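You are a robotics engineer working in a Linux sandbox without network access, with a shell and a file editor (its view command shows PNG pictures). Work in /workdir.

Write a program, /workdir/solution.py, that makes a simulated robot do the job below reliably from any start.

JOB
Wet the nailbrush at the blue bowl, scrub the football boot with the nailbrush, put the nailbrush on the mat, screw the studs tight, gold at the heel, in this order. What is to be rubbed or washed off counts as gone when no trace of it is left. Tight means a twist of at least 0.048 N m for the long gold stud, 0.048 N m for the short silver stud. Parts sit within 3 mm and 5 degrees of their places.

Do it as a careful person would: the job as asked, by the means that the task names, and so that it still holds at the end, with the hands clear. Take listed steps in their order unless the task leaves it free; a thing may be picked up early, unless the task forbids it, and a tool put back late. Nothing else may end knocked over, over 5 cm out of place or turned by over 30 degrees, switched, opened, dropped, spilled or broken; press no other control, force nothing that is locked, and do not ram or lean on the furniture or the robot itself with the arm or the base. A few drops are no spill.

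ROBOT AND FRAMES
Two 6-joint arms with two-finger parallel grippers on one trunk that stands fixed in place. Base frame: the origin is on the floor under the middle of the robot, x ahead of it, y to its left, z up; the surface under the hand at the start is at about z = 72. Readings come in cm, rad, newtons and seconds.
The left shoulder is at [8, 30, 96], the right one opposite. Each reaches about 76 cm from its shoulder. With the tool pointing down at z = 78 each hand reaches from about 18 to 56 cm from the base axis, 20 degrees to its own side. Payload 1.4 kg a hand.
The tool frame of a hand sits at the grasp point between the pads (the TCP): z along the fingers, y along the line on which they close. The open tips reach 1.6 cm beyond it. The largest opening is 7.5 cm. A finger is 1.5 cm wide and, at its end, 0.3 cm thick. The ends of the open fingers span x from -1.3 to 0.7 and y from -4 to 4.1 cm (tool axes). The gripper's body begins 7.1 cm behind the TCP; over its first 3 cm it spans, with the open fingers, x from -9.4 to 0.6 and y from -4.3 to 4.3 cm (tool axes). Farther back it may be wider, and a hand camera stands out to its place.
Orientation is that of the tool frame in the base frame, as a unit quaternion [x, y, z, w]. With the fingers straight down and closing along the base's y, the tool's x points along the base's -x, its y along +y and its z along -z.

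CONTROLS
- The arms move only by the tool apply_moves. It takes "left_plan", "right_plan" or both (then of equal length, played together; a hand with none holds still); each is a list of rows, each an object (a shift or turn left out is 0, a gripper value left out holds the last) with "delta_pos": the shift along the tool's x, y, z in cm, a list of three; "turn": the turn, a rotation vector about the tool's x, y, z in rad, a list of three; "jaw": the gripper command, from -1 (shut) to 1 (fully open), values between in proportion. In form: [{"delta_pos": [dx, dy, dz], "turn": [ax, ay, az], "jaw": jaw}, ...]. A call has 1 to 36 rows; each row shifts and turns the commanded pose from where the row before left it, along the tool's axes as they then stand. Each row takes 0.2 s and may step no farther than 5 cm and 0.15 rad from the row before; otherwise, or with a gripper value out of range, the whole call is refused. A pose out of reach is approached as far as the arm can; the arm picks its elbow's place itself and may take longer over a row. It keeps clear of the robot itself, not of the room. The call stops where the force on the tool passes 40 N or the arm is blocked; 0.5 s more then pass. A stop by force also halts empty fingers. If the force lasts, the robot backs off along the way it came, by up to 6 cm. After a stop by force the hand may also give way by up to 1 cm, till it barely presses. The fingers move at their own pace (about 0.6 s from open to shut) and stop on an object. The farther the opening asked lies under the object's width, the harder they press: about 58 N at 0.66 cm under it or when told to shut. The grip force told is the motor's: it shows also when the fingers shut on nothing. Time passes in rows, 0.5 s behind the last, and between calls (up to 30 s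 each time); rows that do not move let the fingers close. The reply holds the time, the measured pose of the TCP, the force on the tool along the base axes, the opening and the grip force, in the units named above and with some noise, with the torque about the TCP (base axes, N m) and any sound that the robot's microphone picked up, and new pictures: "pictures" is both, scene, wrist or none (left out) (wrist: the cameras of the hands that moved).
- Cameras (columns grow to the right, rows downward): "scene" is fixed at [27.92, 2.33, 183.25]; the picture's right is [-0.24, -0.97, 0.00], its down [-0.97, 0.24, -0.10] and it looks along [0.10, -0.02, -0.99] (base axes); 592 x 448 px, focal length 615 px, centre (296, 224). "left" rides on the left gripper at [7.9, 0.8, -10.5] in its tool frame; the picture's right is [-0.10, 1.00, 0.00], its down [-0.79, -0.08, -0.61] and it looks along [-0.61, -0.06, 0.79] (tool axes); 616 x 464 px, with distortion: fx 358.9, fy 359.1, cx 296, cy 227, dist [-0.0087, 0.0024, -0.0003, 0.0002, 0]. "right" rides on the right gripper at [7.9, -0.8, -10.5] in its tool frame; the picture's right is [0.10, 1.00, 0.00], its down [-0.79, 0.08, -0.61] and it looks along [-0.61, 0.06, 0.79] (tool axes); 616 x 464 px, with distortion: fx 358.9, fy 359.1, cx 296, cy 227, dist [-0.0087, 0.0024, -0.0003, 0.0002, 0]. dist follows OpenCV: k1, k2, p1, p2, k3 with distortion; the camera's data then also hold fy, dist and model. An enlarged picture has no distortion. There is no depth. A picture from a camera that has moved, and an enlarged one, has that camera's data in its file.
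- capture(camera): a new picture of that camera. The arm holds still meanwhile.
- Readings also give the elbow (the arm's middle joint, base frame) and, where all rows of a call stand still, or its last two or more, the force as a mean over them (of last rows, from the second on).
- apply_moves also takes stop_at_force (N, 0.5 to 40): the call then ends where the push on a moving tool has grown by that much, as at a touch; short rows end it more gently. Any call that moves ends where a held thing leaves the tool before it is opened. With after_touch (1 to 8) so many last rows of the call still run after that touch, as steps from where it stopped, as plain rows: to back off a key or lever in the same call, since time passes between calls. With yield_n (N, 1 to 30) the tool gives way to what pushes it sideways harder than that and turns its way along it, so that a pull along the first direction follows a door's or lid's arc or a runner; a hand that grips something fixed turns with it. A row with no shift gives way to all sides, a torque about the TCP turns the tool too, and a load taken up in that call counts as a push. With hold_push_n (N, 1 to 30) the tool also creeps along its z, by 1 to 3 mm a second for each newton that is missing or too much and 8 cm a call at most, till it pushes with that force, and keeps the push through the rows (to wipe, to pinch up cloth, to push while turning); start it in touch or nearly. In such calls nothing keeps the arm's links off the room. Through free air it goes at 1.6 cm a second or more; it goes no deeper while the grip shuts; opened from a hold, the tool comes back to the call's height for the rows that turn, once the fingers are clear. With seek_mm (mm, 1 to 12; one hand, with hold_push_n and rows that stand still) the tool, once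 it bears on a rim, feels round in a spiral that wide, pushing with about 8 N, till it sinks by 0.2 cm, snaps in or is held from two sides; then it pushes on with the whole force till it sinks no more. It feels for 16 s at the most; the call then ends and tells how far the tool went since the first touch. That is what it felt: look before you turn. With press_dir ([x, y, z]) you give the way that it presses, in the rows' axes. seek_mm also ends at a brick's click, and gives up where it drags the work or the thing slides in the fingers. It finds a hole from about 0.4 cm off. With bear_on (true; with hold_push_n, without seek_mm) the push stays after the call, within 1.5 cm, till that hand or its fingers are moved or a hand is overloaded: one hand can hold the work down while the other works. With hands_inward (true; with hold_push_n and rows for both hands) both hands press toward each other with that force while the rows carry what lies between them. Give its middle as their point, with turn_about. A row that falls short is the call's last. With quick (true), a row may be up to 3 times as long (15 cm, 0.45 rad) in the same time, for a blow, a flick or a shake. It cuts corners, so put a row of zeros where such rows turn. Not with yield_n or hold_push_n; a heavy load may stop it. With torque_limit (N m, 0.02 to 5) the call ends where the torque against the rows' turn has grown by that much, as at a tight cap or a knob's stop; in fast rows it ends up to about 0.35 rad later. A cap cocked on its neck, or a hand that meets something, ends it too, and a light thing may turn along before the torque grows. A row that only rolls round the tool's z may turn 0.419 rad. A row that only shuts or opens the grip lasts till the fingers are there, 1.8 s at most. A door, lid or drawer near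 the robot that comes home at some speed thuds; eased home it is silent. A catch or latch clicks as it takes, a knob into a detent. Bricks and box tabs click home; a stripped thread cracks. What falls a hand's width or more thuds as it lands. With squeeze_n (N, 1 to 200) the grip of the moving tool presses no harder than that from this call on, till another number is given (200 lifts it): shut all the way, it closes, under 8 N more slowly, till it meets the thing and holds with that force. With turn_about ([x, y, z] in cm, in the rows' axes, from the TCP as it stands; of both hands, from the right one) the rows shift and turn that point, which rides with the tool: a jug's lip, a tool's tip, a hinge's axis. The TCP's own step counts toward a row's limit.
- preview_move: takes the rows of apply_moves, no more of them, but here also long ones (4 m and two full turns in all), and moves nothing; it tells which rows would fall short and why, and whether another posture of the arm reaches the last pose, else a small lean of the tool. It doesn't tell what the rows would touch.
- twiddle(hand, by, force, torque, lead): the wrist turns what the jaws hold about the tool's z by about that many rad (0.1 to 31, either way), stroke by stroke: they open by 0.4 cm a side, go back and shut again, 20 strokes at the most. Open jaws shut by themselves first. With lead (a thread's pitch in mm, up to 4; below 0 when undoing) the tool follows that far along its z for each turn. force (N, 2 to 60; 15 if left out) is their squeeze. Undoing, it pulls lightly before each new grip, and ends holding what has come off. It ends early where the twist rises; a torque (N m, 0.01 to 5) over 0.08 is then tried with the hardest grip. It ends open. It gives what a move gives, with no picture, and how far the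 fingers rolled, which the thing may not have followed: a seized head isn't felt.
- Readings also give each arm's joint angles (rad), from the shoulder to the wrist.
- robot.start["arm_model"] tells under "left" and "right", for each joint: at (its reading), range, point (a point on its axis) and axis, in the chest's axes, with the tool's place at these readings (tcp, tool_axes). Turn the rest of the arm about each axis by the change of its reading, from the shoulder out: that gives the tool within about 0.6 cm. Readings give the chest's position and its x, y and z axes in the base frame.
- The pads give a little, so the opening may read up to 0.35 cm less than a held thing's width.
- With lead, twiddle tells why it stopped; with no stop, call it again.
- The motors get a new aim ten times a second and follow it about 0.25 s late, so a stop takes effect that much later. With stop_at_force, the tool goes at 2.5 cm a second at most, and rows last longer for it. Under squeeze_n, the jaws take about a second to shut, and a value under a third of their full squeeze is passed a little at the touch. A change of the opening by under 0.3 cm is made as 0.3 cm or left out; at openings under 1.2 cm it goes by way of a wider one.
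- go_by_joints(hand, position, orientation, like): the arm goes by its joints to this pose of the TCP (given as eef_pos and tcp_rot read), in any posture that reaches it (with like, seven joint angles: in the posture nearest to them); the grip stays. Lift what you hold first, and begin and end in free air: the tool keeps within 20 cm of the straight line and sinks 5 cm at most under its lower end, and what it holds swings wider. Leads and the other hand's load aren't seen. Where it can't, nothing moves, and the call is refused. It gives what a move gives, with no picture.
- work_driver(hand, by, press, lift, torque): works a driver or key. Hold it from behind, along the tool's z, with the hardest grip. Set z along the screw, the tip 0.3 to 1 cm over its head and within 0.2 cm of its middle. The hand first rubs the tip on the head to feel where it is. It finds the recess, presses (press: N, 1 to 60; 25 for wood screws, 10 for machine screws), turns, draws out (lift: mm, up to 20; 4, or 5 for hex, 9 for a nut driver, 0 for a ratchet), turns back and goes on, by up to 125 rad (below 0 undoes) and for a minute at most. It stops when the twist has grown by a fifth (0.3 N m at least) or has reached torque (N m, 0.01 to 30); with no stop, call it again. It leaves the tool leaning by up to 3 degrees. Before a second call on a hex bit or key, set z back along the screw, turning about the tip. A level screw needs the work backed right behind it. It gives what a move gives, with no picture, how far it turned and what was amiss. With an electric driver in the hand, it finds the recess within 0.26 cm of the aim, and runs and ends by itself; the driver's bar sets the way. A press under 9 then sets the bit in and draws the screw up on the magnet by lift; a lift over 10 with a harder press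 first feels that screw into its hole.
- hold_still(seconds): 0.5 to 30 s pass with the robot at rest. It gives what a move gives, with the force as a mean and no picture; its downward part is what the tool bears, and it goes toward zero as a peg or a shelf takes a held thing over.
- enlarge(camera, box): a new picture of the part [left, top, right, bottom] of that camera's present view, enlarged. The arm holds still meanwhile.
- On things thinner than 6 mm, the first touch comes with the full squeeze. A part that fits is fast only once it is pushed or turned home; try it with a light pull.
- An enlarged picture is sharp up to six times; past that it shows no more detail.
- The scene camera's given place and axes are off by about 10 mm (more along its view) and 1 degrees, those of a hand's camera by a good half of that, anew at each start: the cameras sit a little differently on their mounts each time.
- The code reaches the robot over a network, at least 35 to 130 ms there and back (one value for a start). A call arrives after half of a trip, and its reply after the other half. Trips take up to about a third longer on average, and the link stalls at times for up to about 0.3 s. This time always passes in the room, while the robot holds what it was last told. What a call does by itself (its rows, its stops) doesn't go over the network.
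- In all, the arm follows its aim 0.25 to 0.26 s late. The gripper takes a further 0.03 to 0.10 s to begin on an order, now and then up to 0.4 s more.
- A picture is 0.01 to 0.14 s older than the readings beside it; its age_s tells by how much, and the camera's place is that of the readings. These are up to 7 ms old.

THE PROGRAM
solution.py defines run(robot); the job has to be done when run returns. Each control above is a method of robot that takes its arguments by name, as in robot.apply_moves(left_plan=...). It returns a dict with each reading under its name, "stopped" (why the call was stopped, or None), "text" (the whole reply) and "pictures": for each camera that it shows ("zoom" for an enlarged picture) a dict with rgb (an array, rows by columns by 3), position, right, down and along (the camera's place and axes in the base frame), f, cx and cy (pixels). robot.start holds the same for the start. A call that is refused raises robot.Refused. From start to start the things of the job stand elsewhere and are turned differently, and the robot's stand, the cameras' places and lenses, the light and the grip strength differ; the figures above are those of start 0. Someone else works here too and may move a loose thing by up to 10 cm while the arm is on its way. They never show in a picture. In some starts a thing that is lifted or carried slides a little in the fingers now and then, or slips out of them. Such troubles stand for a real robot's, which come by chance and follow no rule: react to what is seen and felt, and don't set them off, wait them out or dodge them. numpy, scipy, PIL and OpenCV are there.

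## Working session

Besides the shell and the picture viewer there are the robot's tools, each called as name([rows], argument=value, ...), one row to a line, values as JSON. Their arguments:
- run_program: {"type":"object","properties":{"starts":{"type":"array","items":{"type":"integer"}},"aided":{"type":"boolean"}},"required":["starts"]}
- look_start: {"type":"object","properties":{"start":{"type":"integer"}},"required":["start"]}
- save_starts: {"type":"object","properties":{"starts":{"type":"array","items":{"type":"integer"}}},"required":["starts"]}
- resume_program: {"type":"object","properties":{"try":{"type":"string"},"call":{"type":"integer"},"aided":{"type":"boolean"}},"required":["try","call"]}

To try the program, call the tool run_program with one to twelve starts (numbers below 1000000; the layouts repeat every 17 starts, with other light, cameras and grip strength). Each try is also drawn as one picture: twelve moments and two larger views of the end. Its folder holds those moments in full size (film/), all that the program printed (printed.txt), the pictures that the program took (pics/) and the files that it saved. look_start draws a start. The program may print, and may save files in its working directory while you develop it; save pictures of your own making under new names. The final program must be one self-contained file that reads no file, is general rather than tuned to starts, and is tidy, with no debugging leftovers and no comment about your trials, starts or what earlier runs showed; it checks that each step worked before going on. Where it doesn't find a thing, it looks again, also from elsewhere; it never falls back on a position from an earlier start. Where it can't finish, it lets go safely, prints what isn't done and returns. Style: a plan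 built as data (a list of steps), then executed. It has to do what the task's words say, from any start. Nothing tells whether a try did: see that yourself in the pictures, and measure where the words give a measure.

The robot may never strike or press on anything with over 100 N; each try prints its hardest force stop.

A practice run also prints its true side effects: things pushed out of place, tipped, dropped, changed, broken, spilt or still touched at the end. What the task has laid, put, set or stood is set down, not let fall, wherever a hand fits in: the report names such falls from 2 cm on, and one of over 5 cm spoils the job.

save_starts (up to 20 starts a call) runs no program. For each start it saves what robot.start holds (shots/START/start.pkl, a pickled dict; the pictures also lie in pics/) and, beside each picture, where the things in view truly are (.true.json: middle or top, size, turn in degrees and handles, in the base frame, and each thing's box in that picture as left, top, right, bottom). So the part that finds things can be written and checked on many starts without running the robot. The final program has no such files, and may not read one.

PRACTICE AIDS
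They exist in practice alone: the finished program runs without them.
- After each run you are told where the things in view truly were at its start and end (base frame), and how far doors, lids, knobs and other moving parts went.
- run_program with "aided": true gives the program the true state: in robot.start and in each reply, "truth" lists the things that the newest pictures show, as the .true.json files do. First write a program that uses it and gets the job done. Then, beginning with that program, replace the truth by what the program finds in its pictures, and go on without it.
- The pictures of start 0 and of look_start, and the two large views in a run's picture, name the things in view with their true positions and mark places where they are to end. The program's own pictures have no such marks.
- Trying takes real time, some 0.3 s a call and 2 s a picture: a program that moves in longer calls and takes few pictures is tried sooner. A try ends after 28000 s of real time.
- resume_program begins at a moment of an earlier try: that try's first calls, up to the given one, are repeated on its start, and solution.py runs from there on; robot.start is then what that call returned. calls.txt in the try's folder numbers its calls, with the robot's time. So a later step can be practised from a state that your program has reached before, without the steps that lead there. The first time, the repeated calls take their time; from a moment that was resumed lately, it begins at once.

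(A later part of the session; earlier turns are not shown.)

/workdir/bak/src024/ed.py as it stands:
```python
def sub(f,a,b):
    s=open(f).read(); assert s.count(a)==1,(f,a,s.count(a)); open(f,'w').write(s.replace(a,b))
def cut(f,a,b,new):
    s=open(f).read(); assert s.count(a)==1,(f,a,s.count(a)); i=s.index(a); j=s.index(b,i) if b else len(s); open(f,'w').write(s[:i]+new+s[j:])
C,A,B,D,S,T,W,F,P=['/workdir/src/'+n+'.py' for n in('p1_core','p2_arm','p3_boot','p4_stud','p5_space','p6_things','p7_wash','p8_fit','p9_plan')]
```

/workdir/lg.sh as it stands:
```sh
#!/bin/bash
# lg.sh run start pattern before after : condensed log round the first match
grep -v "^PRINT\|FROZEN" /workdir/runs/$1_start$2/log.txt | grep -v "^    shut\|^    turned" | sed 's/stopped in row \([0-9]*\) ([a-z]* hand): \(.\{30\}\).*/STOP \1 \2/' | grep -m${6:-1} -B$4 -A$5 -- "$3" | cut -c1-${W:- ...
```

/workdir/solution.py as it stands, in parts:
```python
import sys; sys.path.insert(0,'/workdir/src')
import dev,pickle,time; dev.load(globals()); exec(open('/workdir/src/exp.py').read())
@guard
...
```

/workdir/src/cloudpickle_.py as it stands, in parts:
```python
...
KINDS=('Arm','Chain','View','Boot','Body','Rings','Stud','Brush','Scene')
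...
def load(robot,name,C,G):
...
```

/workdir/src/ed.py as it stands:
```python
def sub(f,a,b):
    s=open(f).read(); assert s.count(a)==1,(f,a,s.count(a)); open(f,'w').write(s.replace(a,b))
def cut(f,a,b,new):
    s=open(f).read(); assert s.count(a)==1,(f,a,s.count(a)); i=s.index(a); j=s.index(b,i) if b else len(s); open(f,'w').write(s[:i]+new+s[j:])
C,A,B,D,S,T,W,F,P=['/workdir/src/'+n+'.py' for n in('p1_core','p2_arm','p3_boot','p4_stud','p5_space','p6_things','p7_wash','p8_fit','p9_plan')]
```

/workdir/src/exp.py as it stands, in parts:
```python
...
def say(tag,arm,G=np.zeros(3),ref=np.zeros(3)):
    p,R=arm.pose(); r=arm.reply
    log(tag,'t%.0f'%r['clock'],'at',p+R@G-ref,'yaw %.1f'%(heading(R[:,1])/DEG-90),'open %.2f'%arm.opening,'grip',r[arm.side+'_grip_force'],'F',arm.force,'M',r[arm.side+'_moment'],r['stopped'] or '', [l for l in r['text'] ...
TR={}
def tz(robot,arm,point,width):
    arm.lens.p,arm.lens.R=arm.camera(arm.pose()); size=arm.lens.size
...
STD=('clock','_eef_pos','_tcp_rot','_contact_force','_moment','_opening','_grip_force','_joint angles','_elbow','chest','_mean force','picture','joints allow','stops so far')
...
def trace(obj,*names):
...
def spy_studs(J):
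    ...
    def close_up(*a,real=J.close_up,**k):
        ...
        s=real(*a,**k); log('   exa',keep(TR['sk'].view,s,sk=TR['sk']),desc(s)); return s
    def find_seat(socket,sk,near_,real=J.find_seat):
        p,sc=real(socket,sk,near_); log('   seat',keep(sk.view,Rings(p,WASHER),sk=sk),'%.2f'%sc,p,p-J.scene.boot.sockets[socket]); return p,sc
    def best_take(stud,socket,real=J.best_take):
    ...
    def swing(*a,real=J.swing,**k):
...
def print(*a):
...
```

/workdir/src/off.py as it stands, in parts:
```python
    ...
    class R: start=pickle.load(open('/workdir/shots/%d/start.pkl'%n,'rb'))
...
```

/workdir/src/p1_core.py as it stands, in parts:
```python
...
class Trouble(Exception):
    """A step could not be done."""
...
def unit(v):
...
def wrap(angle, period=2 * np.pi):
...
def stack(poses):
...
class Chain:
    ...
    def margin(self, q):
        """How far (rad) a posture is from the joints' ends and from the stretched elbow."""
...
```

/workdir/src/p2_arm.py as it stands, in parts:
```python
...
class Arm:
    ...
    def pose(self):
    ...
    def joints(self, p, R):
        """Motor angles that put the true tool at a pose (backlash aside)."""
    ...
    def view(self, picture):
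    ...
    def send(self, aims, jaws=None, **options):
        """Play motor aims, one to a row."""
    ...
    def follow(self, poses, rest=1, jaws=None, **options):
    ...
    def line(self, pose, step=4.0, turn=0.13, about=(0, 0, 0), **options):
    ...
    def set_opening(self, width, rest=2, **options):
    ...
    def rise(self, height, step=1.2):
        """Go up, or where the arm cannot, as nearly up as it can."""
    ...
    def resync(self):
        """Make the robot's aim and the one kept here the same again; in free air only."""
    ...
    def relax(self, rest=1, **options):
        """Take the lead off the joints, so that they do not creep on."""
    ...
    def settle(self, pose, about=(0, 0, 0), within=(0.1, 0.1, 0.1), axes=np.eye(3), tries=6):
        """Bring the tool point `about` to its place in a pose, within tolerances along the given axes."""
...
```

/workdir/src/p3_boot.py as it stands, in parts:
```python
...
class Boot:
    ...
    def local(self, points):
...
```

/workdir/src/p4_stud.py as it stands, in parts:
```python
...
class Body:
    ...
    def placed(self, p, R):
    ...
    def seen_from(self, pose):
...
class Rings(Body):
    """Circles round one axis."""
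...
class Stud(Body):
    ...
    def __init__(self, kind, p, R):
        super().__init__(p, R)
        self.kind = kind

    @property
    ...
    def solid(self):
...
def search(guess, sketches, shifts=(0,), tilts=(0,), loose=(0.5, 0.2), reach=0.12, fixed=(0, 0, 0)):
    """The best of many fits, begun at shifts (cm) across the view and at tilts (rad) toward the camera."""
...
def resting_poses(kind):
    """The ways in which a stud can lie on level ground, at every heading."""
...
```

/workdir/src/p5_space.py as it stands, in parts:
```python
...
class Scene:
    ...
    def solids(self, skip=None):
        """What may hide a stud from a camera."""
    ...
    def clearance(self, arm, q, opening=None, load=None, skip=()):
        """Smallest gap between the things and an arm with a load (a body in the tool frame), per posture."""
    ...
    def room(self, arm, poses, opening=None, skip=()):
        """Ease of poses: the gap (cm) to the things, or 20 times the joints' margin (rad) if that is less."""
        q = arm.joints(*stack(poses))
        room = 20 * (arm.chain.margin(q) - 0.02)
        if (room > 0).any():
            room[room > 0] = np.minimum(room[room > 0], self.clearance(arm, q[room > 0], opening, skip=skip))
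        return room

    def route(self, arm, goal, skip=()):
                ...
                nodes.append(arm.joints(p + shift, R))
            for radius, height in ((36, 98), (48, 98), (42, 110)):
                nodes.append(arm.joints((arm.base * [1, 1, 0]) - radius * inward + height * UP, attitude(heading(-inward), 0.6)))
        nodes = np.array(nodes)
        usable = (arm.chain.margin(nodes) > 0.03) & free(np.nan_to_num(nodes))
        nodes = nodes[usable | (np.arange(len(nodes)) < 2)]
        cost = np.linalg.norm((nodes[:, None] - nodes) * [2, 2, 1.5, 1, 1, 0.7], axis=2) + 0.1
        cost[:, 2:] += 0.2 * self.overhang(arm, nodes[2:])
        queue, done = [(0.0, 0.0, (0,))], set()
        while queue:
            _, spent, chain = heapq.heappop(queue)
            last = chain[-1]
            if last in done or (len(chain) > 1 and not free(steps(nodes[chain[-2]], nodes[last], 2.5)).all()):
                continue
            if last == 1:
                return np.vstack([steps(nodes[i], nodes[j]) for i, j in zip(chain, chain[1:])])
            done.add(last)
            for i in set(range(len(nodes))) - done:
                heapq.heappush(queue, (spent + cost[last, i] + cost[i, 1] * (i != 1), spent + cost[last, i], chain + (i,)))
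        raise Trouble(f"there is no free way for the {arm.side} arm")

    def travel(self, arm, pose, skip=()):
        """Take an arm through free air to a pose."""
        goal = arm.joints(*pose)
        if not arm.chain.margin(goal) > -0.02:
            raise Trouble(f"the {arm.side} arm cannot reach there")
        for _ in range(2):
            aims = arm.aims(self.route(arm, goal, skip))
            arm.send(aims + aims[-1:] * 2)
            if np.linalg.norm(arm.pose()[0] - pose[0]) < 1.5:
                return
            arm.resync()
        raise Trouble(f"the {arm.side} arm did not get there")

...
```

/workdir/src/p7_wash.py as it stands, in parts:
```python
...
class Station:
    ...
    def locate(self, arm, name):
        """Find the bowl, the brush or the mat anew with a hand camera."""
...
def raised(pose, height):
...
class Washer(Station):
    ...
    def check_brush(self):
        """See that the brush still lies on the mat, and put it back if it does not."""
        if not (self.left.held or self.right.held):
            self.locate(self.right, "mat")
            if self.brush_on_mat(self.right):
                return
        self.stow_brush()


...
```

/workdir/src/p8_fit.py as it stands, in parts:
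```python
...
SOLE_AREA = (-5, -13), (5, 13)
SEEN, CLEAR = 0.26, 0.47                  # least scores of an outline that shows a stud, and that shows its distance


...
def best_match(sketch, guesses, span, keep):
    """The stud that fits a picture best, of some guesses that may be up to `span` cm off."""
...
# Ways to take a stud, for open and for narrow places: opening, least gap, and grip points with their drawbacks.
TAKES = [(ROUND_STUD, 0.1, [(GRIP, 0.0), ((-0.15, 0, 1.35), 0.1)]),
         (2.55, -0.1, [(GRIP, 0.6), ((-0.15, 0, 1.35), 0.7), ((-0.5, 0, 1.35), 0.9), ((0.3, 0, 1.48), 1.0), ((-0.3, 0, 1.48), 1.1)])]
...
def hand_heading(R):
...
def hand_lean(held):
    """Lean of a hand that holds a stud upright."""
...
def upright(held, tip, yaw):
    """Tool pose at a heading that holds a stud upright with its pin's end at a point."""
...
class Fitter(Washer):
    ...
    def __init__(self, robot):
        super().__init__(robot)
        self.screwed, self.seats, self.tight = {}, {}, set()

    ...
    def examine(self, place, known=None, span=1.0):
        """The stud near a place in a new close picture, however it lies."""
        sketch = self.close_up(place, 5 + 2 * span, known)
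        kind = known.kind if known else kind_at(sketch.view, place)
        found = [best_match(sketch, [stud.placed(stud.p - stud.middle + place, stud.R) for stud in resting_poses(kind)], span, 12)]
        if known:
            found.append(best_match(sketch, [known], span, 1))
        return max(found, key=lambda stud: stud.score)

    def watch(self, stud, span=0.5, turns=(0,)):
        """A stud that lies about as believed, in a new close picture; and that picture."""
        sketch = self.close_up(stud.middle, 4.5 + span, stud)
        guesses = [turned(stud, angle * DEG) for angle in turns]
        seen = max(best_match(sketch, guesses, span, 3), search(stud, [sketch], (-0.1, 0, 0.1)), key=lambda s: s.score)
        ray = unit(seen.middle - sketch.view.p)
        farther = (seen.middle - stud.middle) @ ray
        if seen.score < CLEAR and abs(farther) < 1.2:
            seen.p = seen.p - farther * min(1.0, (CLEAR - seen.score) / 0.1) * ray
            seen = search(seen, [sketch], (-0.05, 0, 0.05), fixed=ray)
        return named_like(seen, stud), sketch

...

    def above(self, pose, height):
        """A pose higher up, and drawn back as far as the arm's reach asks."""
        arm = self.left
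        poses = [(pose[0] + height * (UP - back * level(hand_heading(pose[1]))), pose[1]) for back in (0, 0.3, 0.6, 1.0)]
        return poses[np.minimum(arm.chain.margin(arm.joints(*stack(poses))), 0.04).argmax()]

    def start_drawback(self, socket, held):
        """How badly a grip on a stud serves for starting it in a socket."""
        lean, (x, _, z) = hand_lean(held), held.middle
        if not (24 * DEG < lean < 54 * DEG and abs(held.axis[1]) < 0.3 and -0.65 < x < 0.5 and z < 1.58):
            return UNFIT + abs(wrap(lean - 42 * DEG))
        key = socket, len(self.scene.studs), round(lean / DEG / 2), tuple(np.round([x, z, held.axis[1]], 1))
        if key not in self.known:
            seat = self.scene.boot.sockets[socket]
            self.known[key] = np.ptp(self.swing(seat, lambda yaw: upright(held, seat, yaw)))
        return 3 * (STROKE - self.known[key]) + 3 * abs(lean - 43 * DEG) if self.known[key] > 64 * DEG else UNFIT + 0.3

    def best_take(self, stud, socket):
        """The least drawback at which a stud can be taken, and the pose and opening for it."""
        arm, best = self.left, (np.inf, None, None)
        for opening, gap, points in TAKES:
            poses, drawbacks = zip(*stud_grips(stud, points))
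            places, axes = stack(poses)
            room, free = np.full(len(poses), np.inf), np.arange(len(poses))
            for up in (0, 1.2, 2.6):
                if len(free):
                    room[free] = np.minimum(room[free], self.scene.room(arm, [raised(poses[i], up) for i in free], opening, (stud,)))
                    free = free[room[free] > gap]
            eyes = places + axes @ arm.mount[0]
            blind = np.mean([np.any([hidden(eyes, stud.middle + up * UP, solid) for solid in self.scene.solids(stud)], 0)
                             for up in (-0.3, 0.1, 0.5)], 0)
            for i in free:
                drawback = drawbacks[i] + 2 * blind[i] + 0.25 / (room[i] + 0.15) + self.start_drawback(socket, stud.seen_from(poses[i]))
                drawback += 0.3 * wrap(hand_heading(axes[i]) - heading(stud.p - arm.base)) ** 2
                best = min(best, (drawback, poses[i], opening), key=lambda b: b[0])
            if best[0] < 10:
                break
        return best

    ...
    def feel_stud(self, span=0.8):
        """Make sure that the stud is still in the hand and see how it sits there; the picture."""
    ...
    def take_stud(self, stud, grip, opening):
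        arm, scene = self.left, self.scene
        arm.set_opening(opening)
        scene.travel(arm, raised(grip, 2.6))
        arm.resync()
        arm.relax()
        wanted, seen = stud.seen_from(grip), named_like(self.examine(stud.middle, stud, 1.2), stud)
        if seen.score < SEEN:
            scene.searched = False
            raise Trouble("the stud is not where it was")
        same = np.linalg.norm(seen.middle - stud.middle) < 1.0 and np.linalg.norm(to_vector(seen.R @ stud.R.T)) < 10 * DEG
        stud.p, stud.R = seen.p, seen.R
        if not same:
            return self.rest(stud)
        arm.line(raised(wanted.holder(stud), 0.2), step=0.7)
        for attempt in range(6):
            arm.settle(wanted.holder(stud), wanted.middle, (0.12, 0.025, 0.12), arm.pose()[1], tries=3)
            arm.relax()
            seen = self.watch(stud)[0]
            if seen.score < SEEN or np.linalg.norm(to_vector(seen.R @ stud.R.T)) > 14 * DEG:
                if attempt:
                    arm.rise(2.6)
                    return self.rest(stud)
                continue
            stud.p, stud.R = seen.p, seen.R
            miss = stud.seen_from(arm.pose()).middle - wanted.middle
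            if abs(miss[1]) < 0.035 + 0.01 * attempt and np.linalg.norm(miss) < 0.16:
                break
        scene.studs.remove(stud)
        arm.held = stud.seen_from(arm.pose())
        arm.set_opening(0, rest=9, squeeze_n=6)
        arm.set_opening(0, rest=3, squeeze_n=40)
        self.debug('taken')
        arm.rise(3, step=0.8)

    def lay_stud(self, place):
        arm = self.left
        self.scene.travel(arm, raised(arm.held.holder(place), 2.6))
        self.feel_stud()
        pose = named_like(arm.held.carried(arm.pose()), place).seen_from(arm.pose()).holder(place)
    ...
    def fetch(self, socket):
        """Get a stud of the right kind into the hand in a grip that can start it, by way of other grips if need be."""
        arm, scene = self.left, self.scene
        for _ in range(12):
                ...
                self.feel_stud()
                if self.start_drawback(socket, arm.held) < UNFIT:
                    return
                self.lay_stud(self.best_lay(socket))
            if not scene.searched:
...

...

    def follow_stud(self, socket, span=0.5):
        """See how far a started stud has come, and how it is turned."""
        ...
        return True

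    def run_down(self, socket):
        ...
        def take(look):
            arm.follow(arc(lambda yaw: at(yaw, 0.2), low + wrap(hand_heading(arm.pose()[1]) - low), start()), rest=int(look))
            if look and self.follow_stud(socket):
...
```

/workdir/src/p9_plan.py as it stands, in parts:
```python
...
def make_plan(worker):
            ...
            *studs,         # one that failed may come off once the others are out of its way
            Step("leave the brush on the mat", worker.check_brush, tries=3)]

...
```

View /workdir/v/a.png

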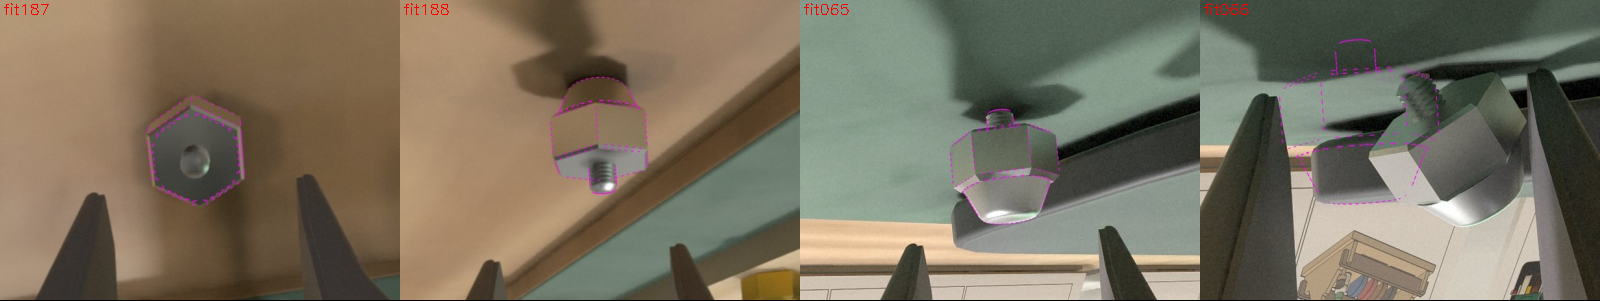

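```bash
cd /workdir; for s in 55 58 66; do ./lg.sh 024 $s "has slid" 5 0 3 | grep -v "seat\|^--\|start_thread [0-9]" | cut -c1-125; done | grep -v TROUBLE; d=runs/024_start62; ls runs/024_start63/pics | tail -3; python3 sheet.py 4 400 $d/fit002.jpg $d/fit003.jpg runs/024_start63/film/11*.png $(ls runs/024_start63/pics/*right.png | tail -2) runs/024_start56/film/11*.png $(ls runs/024_start56/pics/*left.png | tail -2)
```

```text
    taken t721 at [43.91  5.98 73.98] yaw 4.6 open 1.60 grip 33.3 F [ 1.   -1.19  0.54] M [0.08, 0.03, 0.0]  
   see 69 s 0.41 mid [44.08  5.88 76.69] t0 y4 in [ 0.22 -0.    1.45] lean 42 | ver stud [44.3, 5.9, 76.7] y124.0 t0
   see 70 s 0.44 mid [56.82 10.83 91.23] t1 y40 in [ 0.08 -0.03  1.62] lean 40 | ver stud [56.9, 10.5, 91.3] y160.0 t0
    taken t763 at [51.45  0.79 73.95] yaw -35.0 open 1.60 grip 33.3 F [-0.3  -0.13  0.27] M [0.04, -0.03, 0.02]  
   see 77 s 0.50 mid [51.52  0.86 76.7 ] t1 y26 in [ 0.2  -0.    1.33] lean 44 | ver stud [51.7, 1.0, 76.6] y146.0 t1
   see 78 s 0.39 mid [56.7  10.75 91.16] t1 y100 in [ 0.08 -0.03  1.49] lean 43 | ver stud [56.8, 10.4, 91.1] y-139.0 t1
    taken t1653 at [43.64  1.21 73.97] yaw -38.6 open 1.58 grip 33.2 F [ 0.34 -0.35  0.06] M [-0.01, -0.03, -0.01]  
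   see 147 s 0.50 mid [43.52  1.52 76.49] t0 y82 in [ 0.27 -0.01  1.32] lean 46 | ver stud [43.7, 1.7, 76.4] y22.0 t1
   see 148 s 0.45 mid [56.85 16.72 91.35] t1 y166 in [ 0.07 -0.04  1.58] lean 45 | ver stud [56.9, 16.2, 91.4] y106.0 t1
    taken t2133 at [36.65 27.14 74.15] yaw -29.1 open 1.58 grip 44.4 F [ 0.27 -0.25  0.88] M [0.0, 0.08, 0.02]  
   see 214 g 0.53 mid [36.84 27.15 76.94] t1 y32 in [0.38 0.   1.5 ] lean 41 | old stud [37.8, 26.5, 77.5] y-88.0 t1
   see 215 g 0.50 mid [46.69 29.57 91.31] t1 y121 in [ 0.29 -0.01  1.62] lean 40 | old stud [47.7, 28.6, 91.6] y1.0 t1
    taken t1629 at [37.03 33.33 73.87] yaw -53.4 open 1.57 grip 37.4 F [-0.67 -0.63  0.1 ] M [0.01, -0.04, -0.03]  
   see 130 g 0.55 mid [37.15 33.27 76.71] t0 y7 in [ 0.14 -0.    1.47] lean 45 | old stud [37.1, 33.0, 77.0] y-173.0 t0
   see 131 g 0.44 mid [47.13 28.9  91.27] t3 y119 in [0.08 0.   1.62] lean 47 | old stud [47.0, 28.4, 91.6] y-61.0 t1
219_scene.png
220_right.json
220_right.png
```

View /workdir/v/a.png

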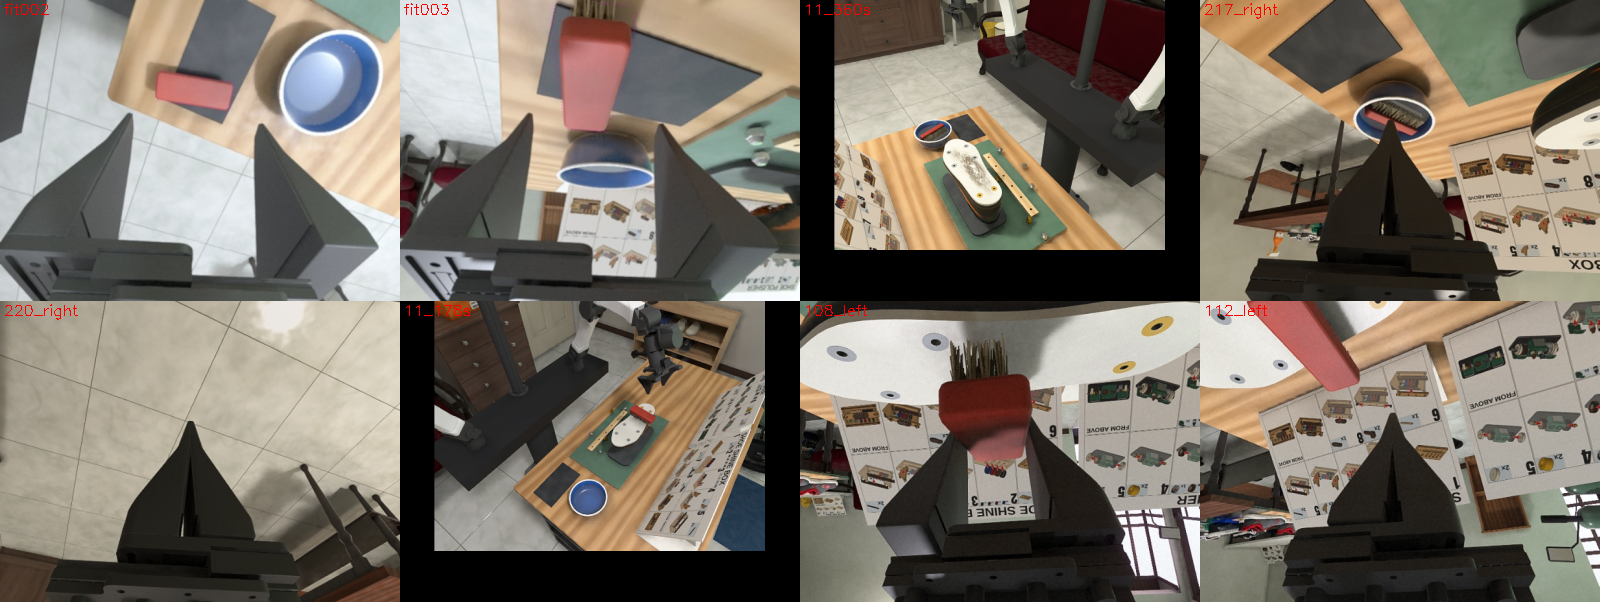

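```bash
cd /workdir; python3 - <<'EOF'
exec(open('/workdir/src/ed.py').read())
# A
sub(S,'''        room = 20 * (arm.chain.margin(q) - 0.02)
        if (room > 0).any():
            room[room > 0] = np.minimum(room[room > 0], self.clearance(arm, q[room > 0], opening, skip=skip))
        return room''','''        room = 20 * (arm.chain.margin(q) - 0.02)
        reached = room > 0
        if reached.any():
            room[reached] = np.minimum(room[reached], self.clearance(arm, q[reached], opening, skip=skip))
        return np.where(reached, room, -9.0)''')
sub(S,'''        queue, done = [(0.0, 0.0, (0,))], set()
''','''        queue, done = [(0.0, 0.0, (0,))] if tight[1] > -0.9 else [], set()
''')
sub(S,'''        raise Trouble(f"there is no free way''','''        arm.astray = tight[0] < 1
        raise Trouble(f"there is no free way''')
sub(S,'''        raise Trouble(f"the {arm.side} arm did not get there")''','''        arm.astray = True
        raise Trouble(f"the {arm.side} arm did not get there")''')
# depth
sub(D,'''        self.kind = kind
''','''        self.kind, self.sureness = kind, 0.0        # the score of the pictures that gave its distance
''')
sub(F,'''SEEN, CLEAR = 0.26, 0.47                  # least scores of an outline that shows a stud, and that shows its distance
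''','''SEEN = 0.26                               # least score of a stud's outline
''')
sub(F,'''        if seen.score < CLEAR and abs(farther) < 1.2:
            seen.p = seen.p - farther * min(1.0, (CLEAR - seen.score) / 0.1) * ray
            seen = search(seen, [sketch], (-0.05, 0, 0.05), fixed=ray)
''','''        if seen.score < 1.3 * stud.sureness and abs(farther) < 1.2:
            seen.p = seen.p - farther * ray / (1 + (seen.score / stud.sureness) ** 12)
            seen = search(seen, [sketch], (-0.05, 0, 0.05), fixed=ray)
        seen.sureness = max(seen.score, 0.98 * stud.sureness)
''')
sub(F,'''        if known:
            found.append(best_match(sketch, [known], span, 1))
        return max(found, key=lambda stud: stud.score)
''','''        same = best_match(sketch, [known], span, 1) if known else found
        end_on = abs(unit(same.p - sketch.view.p) @ same.axis) > 0.85
        return same if same.score > found.score - (0.1 if end_on else 0.02) and same.score > SEEN else found
''')
sub(F,'''        found = [best_match(sketch, [stud.placed(stud.p - stud.middle + place, stud.R) for stud in resting_poses(kind)], span, 12)]
''','''        found = best_match(sketch, [stud.placed(stud.p - stud.middle + place, stud.R) for stud in resting_poses(kind)], span, 12)
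''')
# C
sub(F,'''[(GRIP, 0.0), ((-0.15, 0, 1.35), 0.1)]),''','''[(GRIP, 0.0), ((-0.15, 0, 1.35), 0.1), ((0.33, 0, 1.45), 0.3)]),''')
sub(F,'''-0.65 < x < 0.5 and z < 1.58''','''-0.65 < x < 0.6 and z < 1.72''')
sub(F,'''            for up in (0, 1.2, 2.6):
                if len(free):
                    room[free] = np.minimum(room[free], self.scene.room(arm, [raised(poses[i], up) for i in free], opening, (stud,)))
''','''            for up, width in ((0, opening), (1.2, opening), (2.6, opening), (0, FLATS)):
                if len(free):
                    room[free] = np.minimum(room[free], self.scene.room(arm, [raised(poses[i], up) for i in free], width, (stud,)))
''')
sub(F,'''                best = min(best, (drawback, poses[i], opening)''','''                drawback += 0.6 * sum(np.linalg.norm(p - places[i]) < 1.5 and np.trace(R.T @ axes[i]) > 2.85 for p, R in self.tried)
                best = min(best, (drawback, poses[i], opening)''')
sub(F,'''        self.screwed, self.seats, self.tight = {}, {}, set()''','''        self.screwed, self.seats, self.tight, self.tried = {}, {}, set(), []''')
sub(F,'''        arm.set_opening(opening)
        scene.travel(arm, raised(grip, 2.6))
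''','''        self.tried.append(grip)
        arm.set_opening(opening)
        scene.travel(arm, raised(grip, 2.6))
''')
sub(F,'''        stud.p, stud.R = seen.p, seen.R
        if not same:
''','''        stud.p, stud.R, stud.sureness = seen.p, seen.R, 0.0
        if not same:
''')
sub(F,'''            stud.p, stud.R = seen.p, seen.R
            miss''','''            stud.p, stud.R, stud.sureness = seen.p, seen.R, seen.sureness
            miss''')
sub(F,'''        scene.studs.remove(stud)
        arm.held = stud.seen_from(arm.pose())
        arm.set_opening(0, rest=9, squeeze_n=6)
        arm.set_opening(0, rest=3, squeeze_n=40)
        self.debug('taken')
''','''        held = stud.seen_from(arm.pose())
        arm.set_opening(0, rest=9, squeeze_n=6)
        if 1.3 < arm.opening < 2.2:
            scene.studs.remove(stud)
            arm.held = held
            arm.set_opening(0, rest=3, squeeze_n=40)
        else:
            arm.set_opening(opening, rest=4)
        self.debug('taken')
''')
# H
sub(F,'''                if self.start_drawback(socket, arm.held) < UNFIT:
                    return
''','''                if arm.held.kind == KINDS[socket] and self.start_drawback(socket, arm.held) < UNFIT:
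                    return
''')
# B, E
cut(F,'''    def find_seat(''','''    def follow_stud(''','''    def find_seat(self, socket, sketch, near, span=0.3):
        """The middle of a socket's washer in a picture, and how well it was seen."""
        shifts = np.arange(-span, span + 0.01, 0.1)
        washer = search(Rings(near, WASHER), [sketch], shifts, loose=(0.6, 0.003), reach=0.07)
        return washer.p, washer.score

    def start_thread(self, socket):
        """Set the held stud on a socket and turn it till its thread has caught."""
        arm, scene = self.left, self.scene
        seat = self.seats.get(socket, scene.boot.sockets[socket] + WASHER_TOP * UP)
        high = self.swing(seat, lambda yaw: upright(arm.held, seat, yaw))[1]
        scene.travel(arm, self.above(upright(arm.held, seat, high), 4))
        arm.resync()
        arm.relax()
        self.feel_stud()
        found, score = self.find_seat(socket, self.close_up(seat, 3.5), seat)
        if score < 0.28:
            found, score = self.find_seat(socket, self.close_up(seat, 6), seat, 1.2)
        if score < 0.22:
            self.seats.pop(socket, None)
            raise Trouble("the socket was not made out")
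        self.seats[socket] = seat = found
        for offset in (0, 0, 0.14, -0.14, 0.28, -0.28):
            if self.start_drawback(socket, arm.held) >= UNFIT:
                raise Trouble("the stud has slid in the fingers")
            high = self.swing(seat, lambda yaw: upright(arm.held, seat, yaw))[1]
            arm.follow(arc(lambda yaw: upright(arm.held, seat + 0.9 * UP, yaw), self.heading_near(high), high), rest=0)
            arm.line(upright(arm.held, seat + 0.35 * UP, high), step=0.7)
            for attempt in range(5):
                arm.relax()
                sketch = self.feel_stud(0.4)
                sketch.view.solids.append(arm.load().solid())
                (found, score), side = self.find_seat(socket, sketch, seat), unit(np.cross(seat - sketch.view.p, UP))
                if score > 0.25 and abs((found - seat) @ side) < 0.3:
                    seat = seat + 0.8 * side * ((found - seat) @ side)
                aim = seat + offset * np.cross(UP, side)
                if np.linalg.norm((arm.load().tip - aim)[:2]) < 0.06 + 0.01 * attempt:
                    break
                arm.settle(upright(arm.held, aim + 0.28 * UP, high), arm.held.tip, (0.04, 0.04, 0.15), tries=4)
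            if self.first_turn(socket, aim, high):
                return
        arm.rise(3)
        raise Trouble("the thread did not catch")

    def first_turn(self, socket, aim, high):
        """Press the stud down, turn it and pull lightly. Unless it then comes up, let go of it and say so."""
        arm, caught = self.left, True
        low = self.swing(aim, lambda yaw: upright(arm.held, aim - 0.2 * UP, yaw))[0]
        poses = [upright(arm.held, aim - depth * UP, high) for depth in (-0.05, 0.1, 0.25, 0.4, 0.4)]
        aims = arm.aims(arm.joints(*stack(poses + arc(lambda yaw: upright(arm.held, aim - 0.35 * UP, yaw), high, low, 0.1))))
        try:
            arm.send(aims + aims[-1:])
            self.debug('first turn %.0f %.0f' % (high / DEG, low / DEG))
            pressed = arm.load().tip[2]
            for _ in range(2):
                arm.rise(0.7, step=0.2)
                self.debug('pulled')
            self.feel_stud()
            caught = arm.load().tip[2] < pressed + 0.55
        finally:
            if caught and arm.held:
                self.screwed[socket], arm.held = arm.load(), None
                self.scene.studs.append(self.screwed[socket])
                arm.relax()
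                arm.set_opening(ROUND_STUD, rest=3)
                arm.rise(2.6, step=0.7)
        return caught

''')
sub(F,'''    def above(self, pose, height):''','''    def heading_near(self, yaw):
        """The hand's present heading, counted within half a turn of a given one."""
        return yaw + wrap(hand_heading(self.left.pose()[1]) - yaw)

    def above(self, pose, height):''')
s=open(F).read(); s=s.replace("low + wrap(hand_heading(arm.pose()[1]) - low)","self.heading_near(low)"); open(F,'w').write(s)
# I
sub(W,'''        if not (self.left.held or self.right.held):
            self.locate(self.right, "mat")''','''        if not any(isinstance(arm.held, Brush) for arm in (self.left, self.right)):
            self.locate(self.right, "mat")''')
sub(P,'''            Step("leave the brush on the mat", worker.check_brush, tries=3)]''','''            Step("free the hands", worker.withdraw, tries=3),
            Step("leave the brush on the mat", worker.check_brush, tries=3)]''')
sub(W,'''        if not any(isinstance(arm.held, Brush) for arm in (self.left, self.right)):
''','''        if not (self.left.held or self.right.held):
''')
sub('/workdir/src/exp.py','''    def find_seat(socket,sk,near_,real=J.find_seat):
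        p,sc=real(socket,sk,near_);''','''    def find_seat(socket,sk,near_,*a,real=J.find_seat):
        p,sc=real(socket,sk,near_,*a);''')
sub('/workdir/src/exp.py',"""[l for l in r['text'].split('\\n') if not l.startswith(('left','right','chest','clock','stopped'))] or '')
STD""","""[l for l in r['text'].split('\\n') if not l.startswith(('left','right','chest','clock','stop'))] or '')
STD""")
EOF
cat > /tmp/a.py <<'EOF'
exec(open('/workdir/src/off.py').read())
import cloudpickle_ as cp
def ld(f):
    J=cp.load(None,'/workdir/runs/'+f,Worker,globals()); J.tried=[]
    for s in J.scene.studs: s.sureness=0
    return J
for f,so in (('024_start54/state10.pkl',3),('024_start67/state11.pkl',0),('024_start58/state10.pkl',3)):
    J=ld(f); sc=J.scene
    for s in sc.studs:
        if s in J.screwed.values() or s.kind!=KINDS[so]: continue
        for k in range(3):
            d,g,o=J.best_take(s,so); h=g and s.seen_from(g); print(f,sc.boot.local(s.middle),'t%.0f'%(s.tilt/DEG),'%.2f'%d,o,g and (h.middle,int(hand_heading(g[1])/DEG),int(hand_lean(h)/DEG)))
            if g: J.tried+=[g]*2
EOF
python3 /tmp/a.py; grep -n "^98[3-9]" runs/024_start58/calls.txt | tr '\n' ' '; ls runs/024_start58/pics | grep "zoom.png" | sed -n '185,190p'
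```

```text
024_start54/state10.pkl [ -1.88 -15.05 -12.6 ] t35 12.56 2.55 (array([-0.15,  0.  ,  1.35]), -105, -51)
024_start54/state10.pkl [ -1.88 -15.05 -12.6 ] t35 13.76 2.55 (array([-0.15,  0.  ,  1.35]), -105, -51)
024_start54/state10.pkl [ -1.88 -15.05 -12.6 ] t35 14.96 2.55 (array([-0.15,  0.  ,  1.35]), -105, -51)
024_start67/state11.pkl [ -9.22  -0.89 -12.48] t110 7.75 3.1 (array([ 0.22, -0.  ,  1.32]), 2, 149)
024_start67/state11.pkl [ -9.22  -0.89 -12.48] t110 8.95 3.1 (array([ 0.22, -0.  ,  1.32]), 2, 149)
024_start67/state11.pkl [ -9.22  -0.89 -12.48] t110 10.15 3.1 (array([ 0.22, -0.  ,  1.32]), 2, 149)
024_start67/state11.pkl [-12.68   7.4  -12.17] t0 1.26 3.1 (array([0.33, 0.  , 1.45]), -30, 40)
024_start67/state11.pkl [-12.68   7.4  -12.17] t0 1.28 3.1 (array([ 0.33, -0.  ,  1.45]), 29, 44)
024_start67/state11.pkl [-12.68   7.4  -12.17] t0 1.71 3.1 (array([ 0.33, -0.  ,  1.45]), 0, 39)
024_start58/state10.pkl [-21.45  15.38 -13.38] t179 7.63 3.1 (array([ 0.22, -0.  ,  1.32]), -5, 164)
024_start58/state10.pkl [-21.45  15.38 -13.38] t179 7.63 3.1 (array([-0.15, -0.  ,  1.35]), 54, 150)
024_start58/state10.pkl [-21.45  15.38 -13.38] t179 7.83 3.1 (array([ 0.22, -0.  ,  1.32]), 54, 175)
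983:983 1770.6 s enlarge 984:984 1772.3 s apply_moves 985:985 1775.8 s apply_moves 986:986 1776.6 s go_by_joints 987:987 1777.4 s apply_moves 988:988 1777.4 s enlarge 989:989 1779.0 s apply_moves 374_zoom.png
379_zoom.png
380_zoom.png
383_zoom.png
386_zoom.png
389_zoom.png
```

```bash
cd /workdir; ls; wc -l src/*.py; cat solution.py; cat src/dev.py 2>/dev/null || cat dev.py
```

```text
bak
layouts.pkl
lg.sh
pics
runs
sheet.py
shots
solution.py
src
start0
studR.pkl
v
    26 src/cloudpickle_.py
     9 src/dev.py
     5 src/ed.py
   211 src/exp.py
    38 src/kin0.py
    33 src/lib0.py
    44 src/off.py
   227 src/p1_core.py
   280 src/p2_arm.py
   126 src/p3_boot.py
   263 src/p4_stud.py
   181 src/p5_space.py
   103 src/p6_things.py
   452 src/p7_wash.py
   501 src/p8_fit.py
    77 src/p9_plan.py
    10 src/st_off.py
  2586 total
import sys; sys.path.insert(0,'/workdir/src')
import dev,pickle,time; dev.load(globals()); exec(open('/workdir/src/exp.py').read())
@guard
def run(robot):
    J=Worker(robot); spy_all(robot,J); J.carry_out(make_plan(J))
"""dev helpers: load parts as one namespace, logging robot wrapper"""
import glob, os, pickle, time, sys
os.environ.setdefault('OMP_NUM_THREADS','1'); os.environ.setdefault('OPENBLAS_NUM_THREADS','1')
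def source():
    return ''.join(open(f).read() for f in sorted(glob.glob('/workdir/src/p[0-9]_*.py')))
def load(g):
    for f in sorted(glob.glob('/workdir/src/p[0-9]_*.py')):
        exec(compile(open(f).read(), f, 'exec'), g)
    g['np'].set_printoptions(linewidth=220, suppress=True, precision=2)
```

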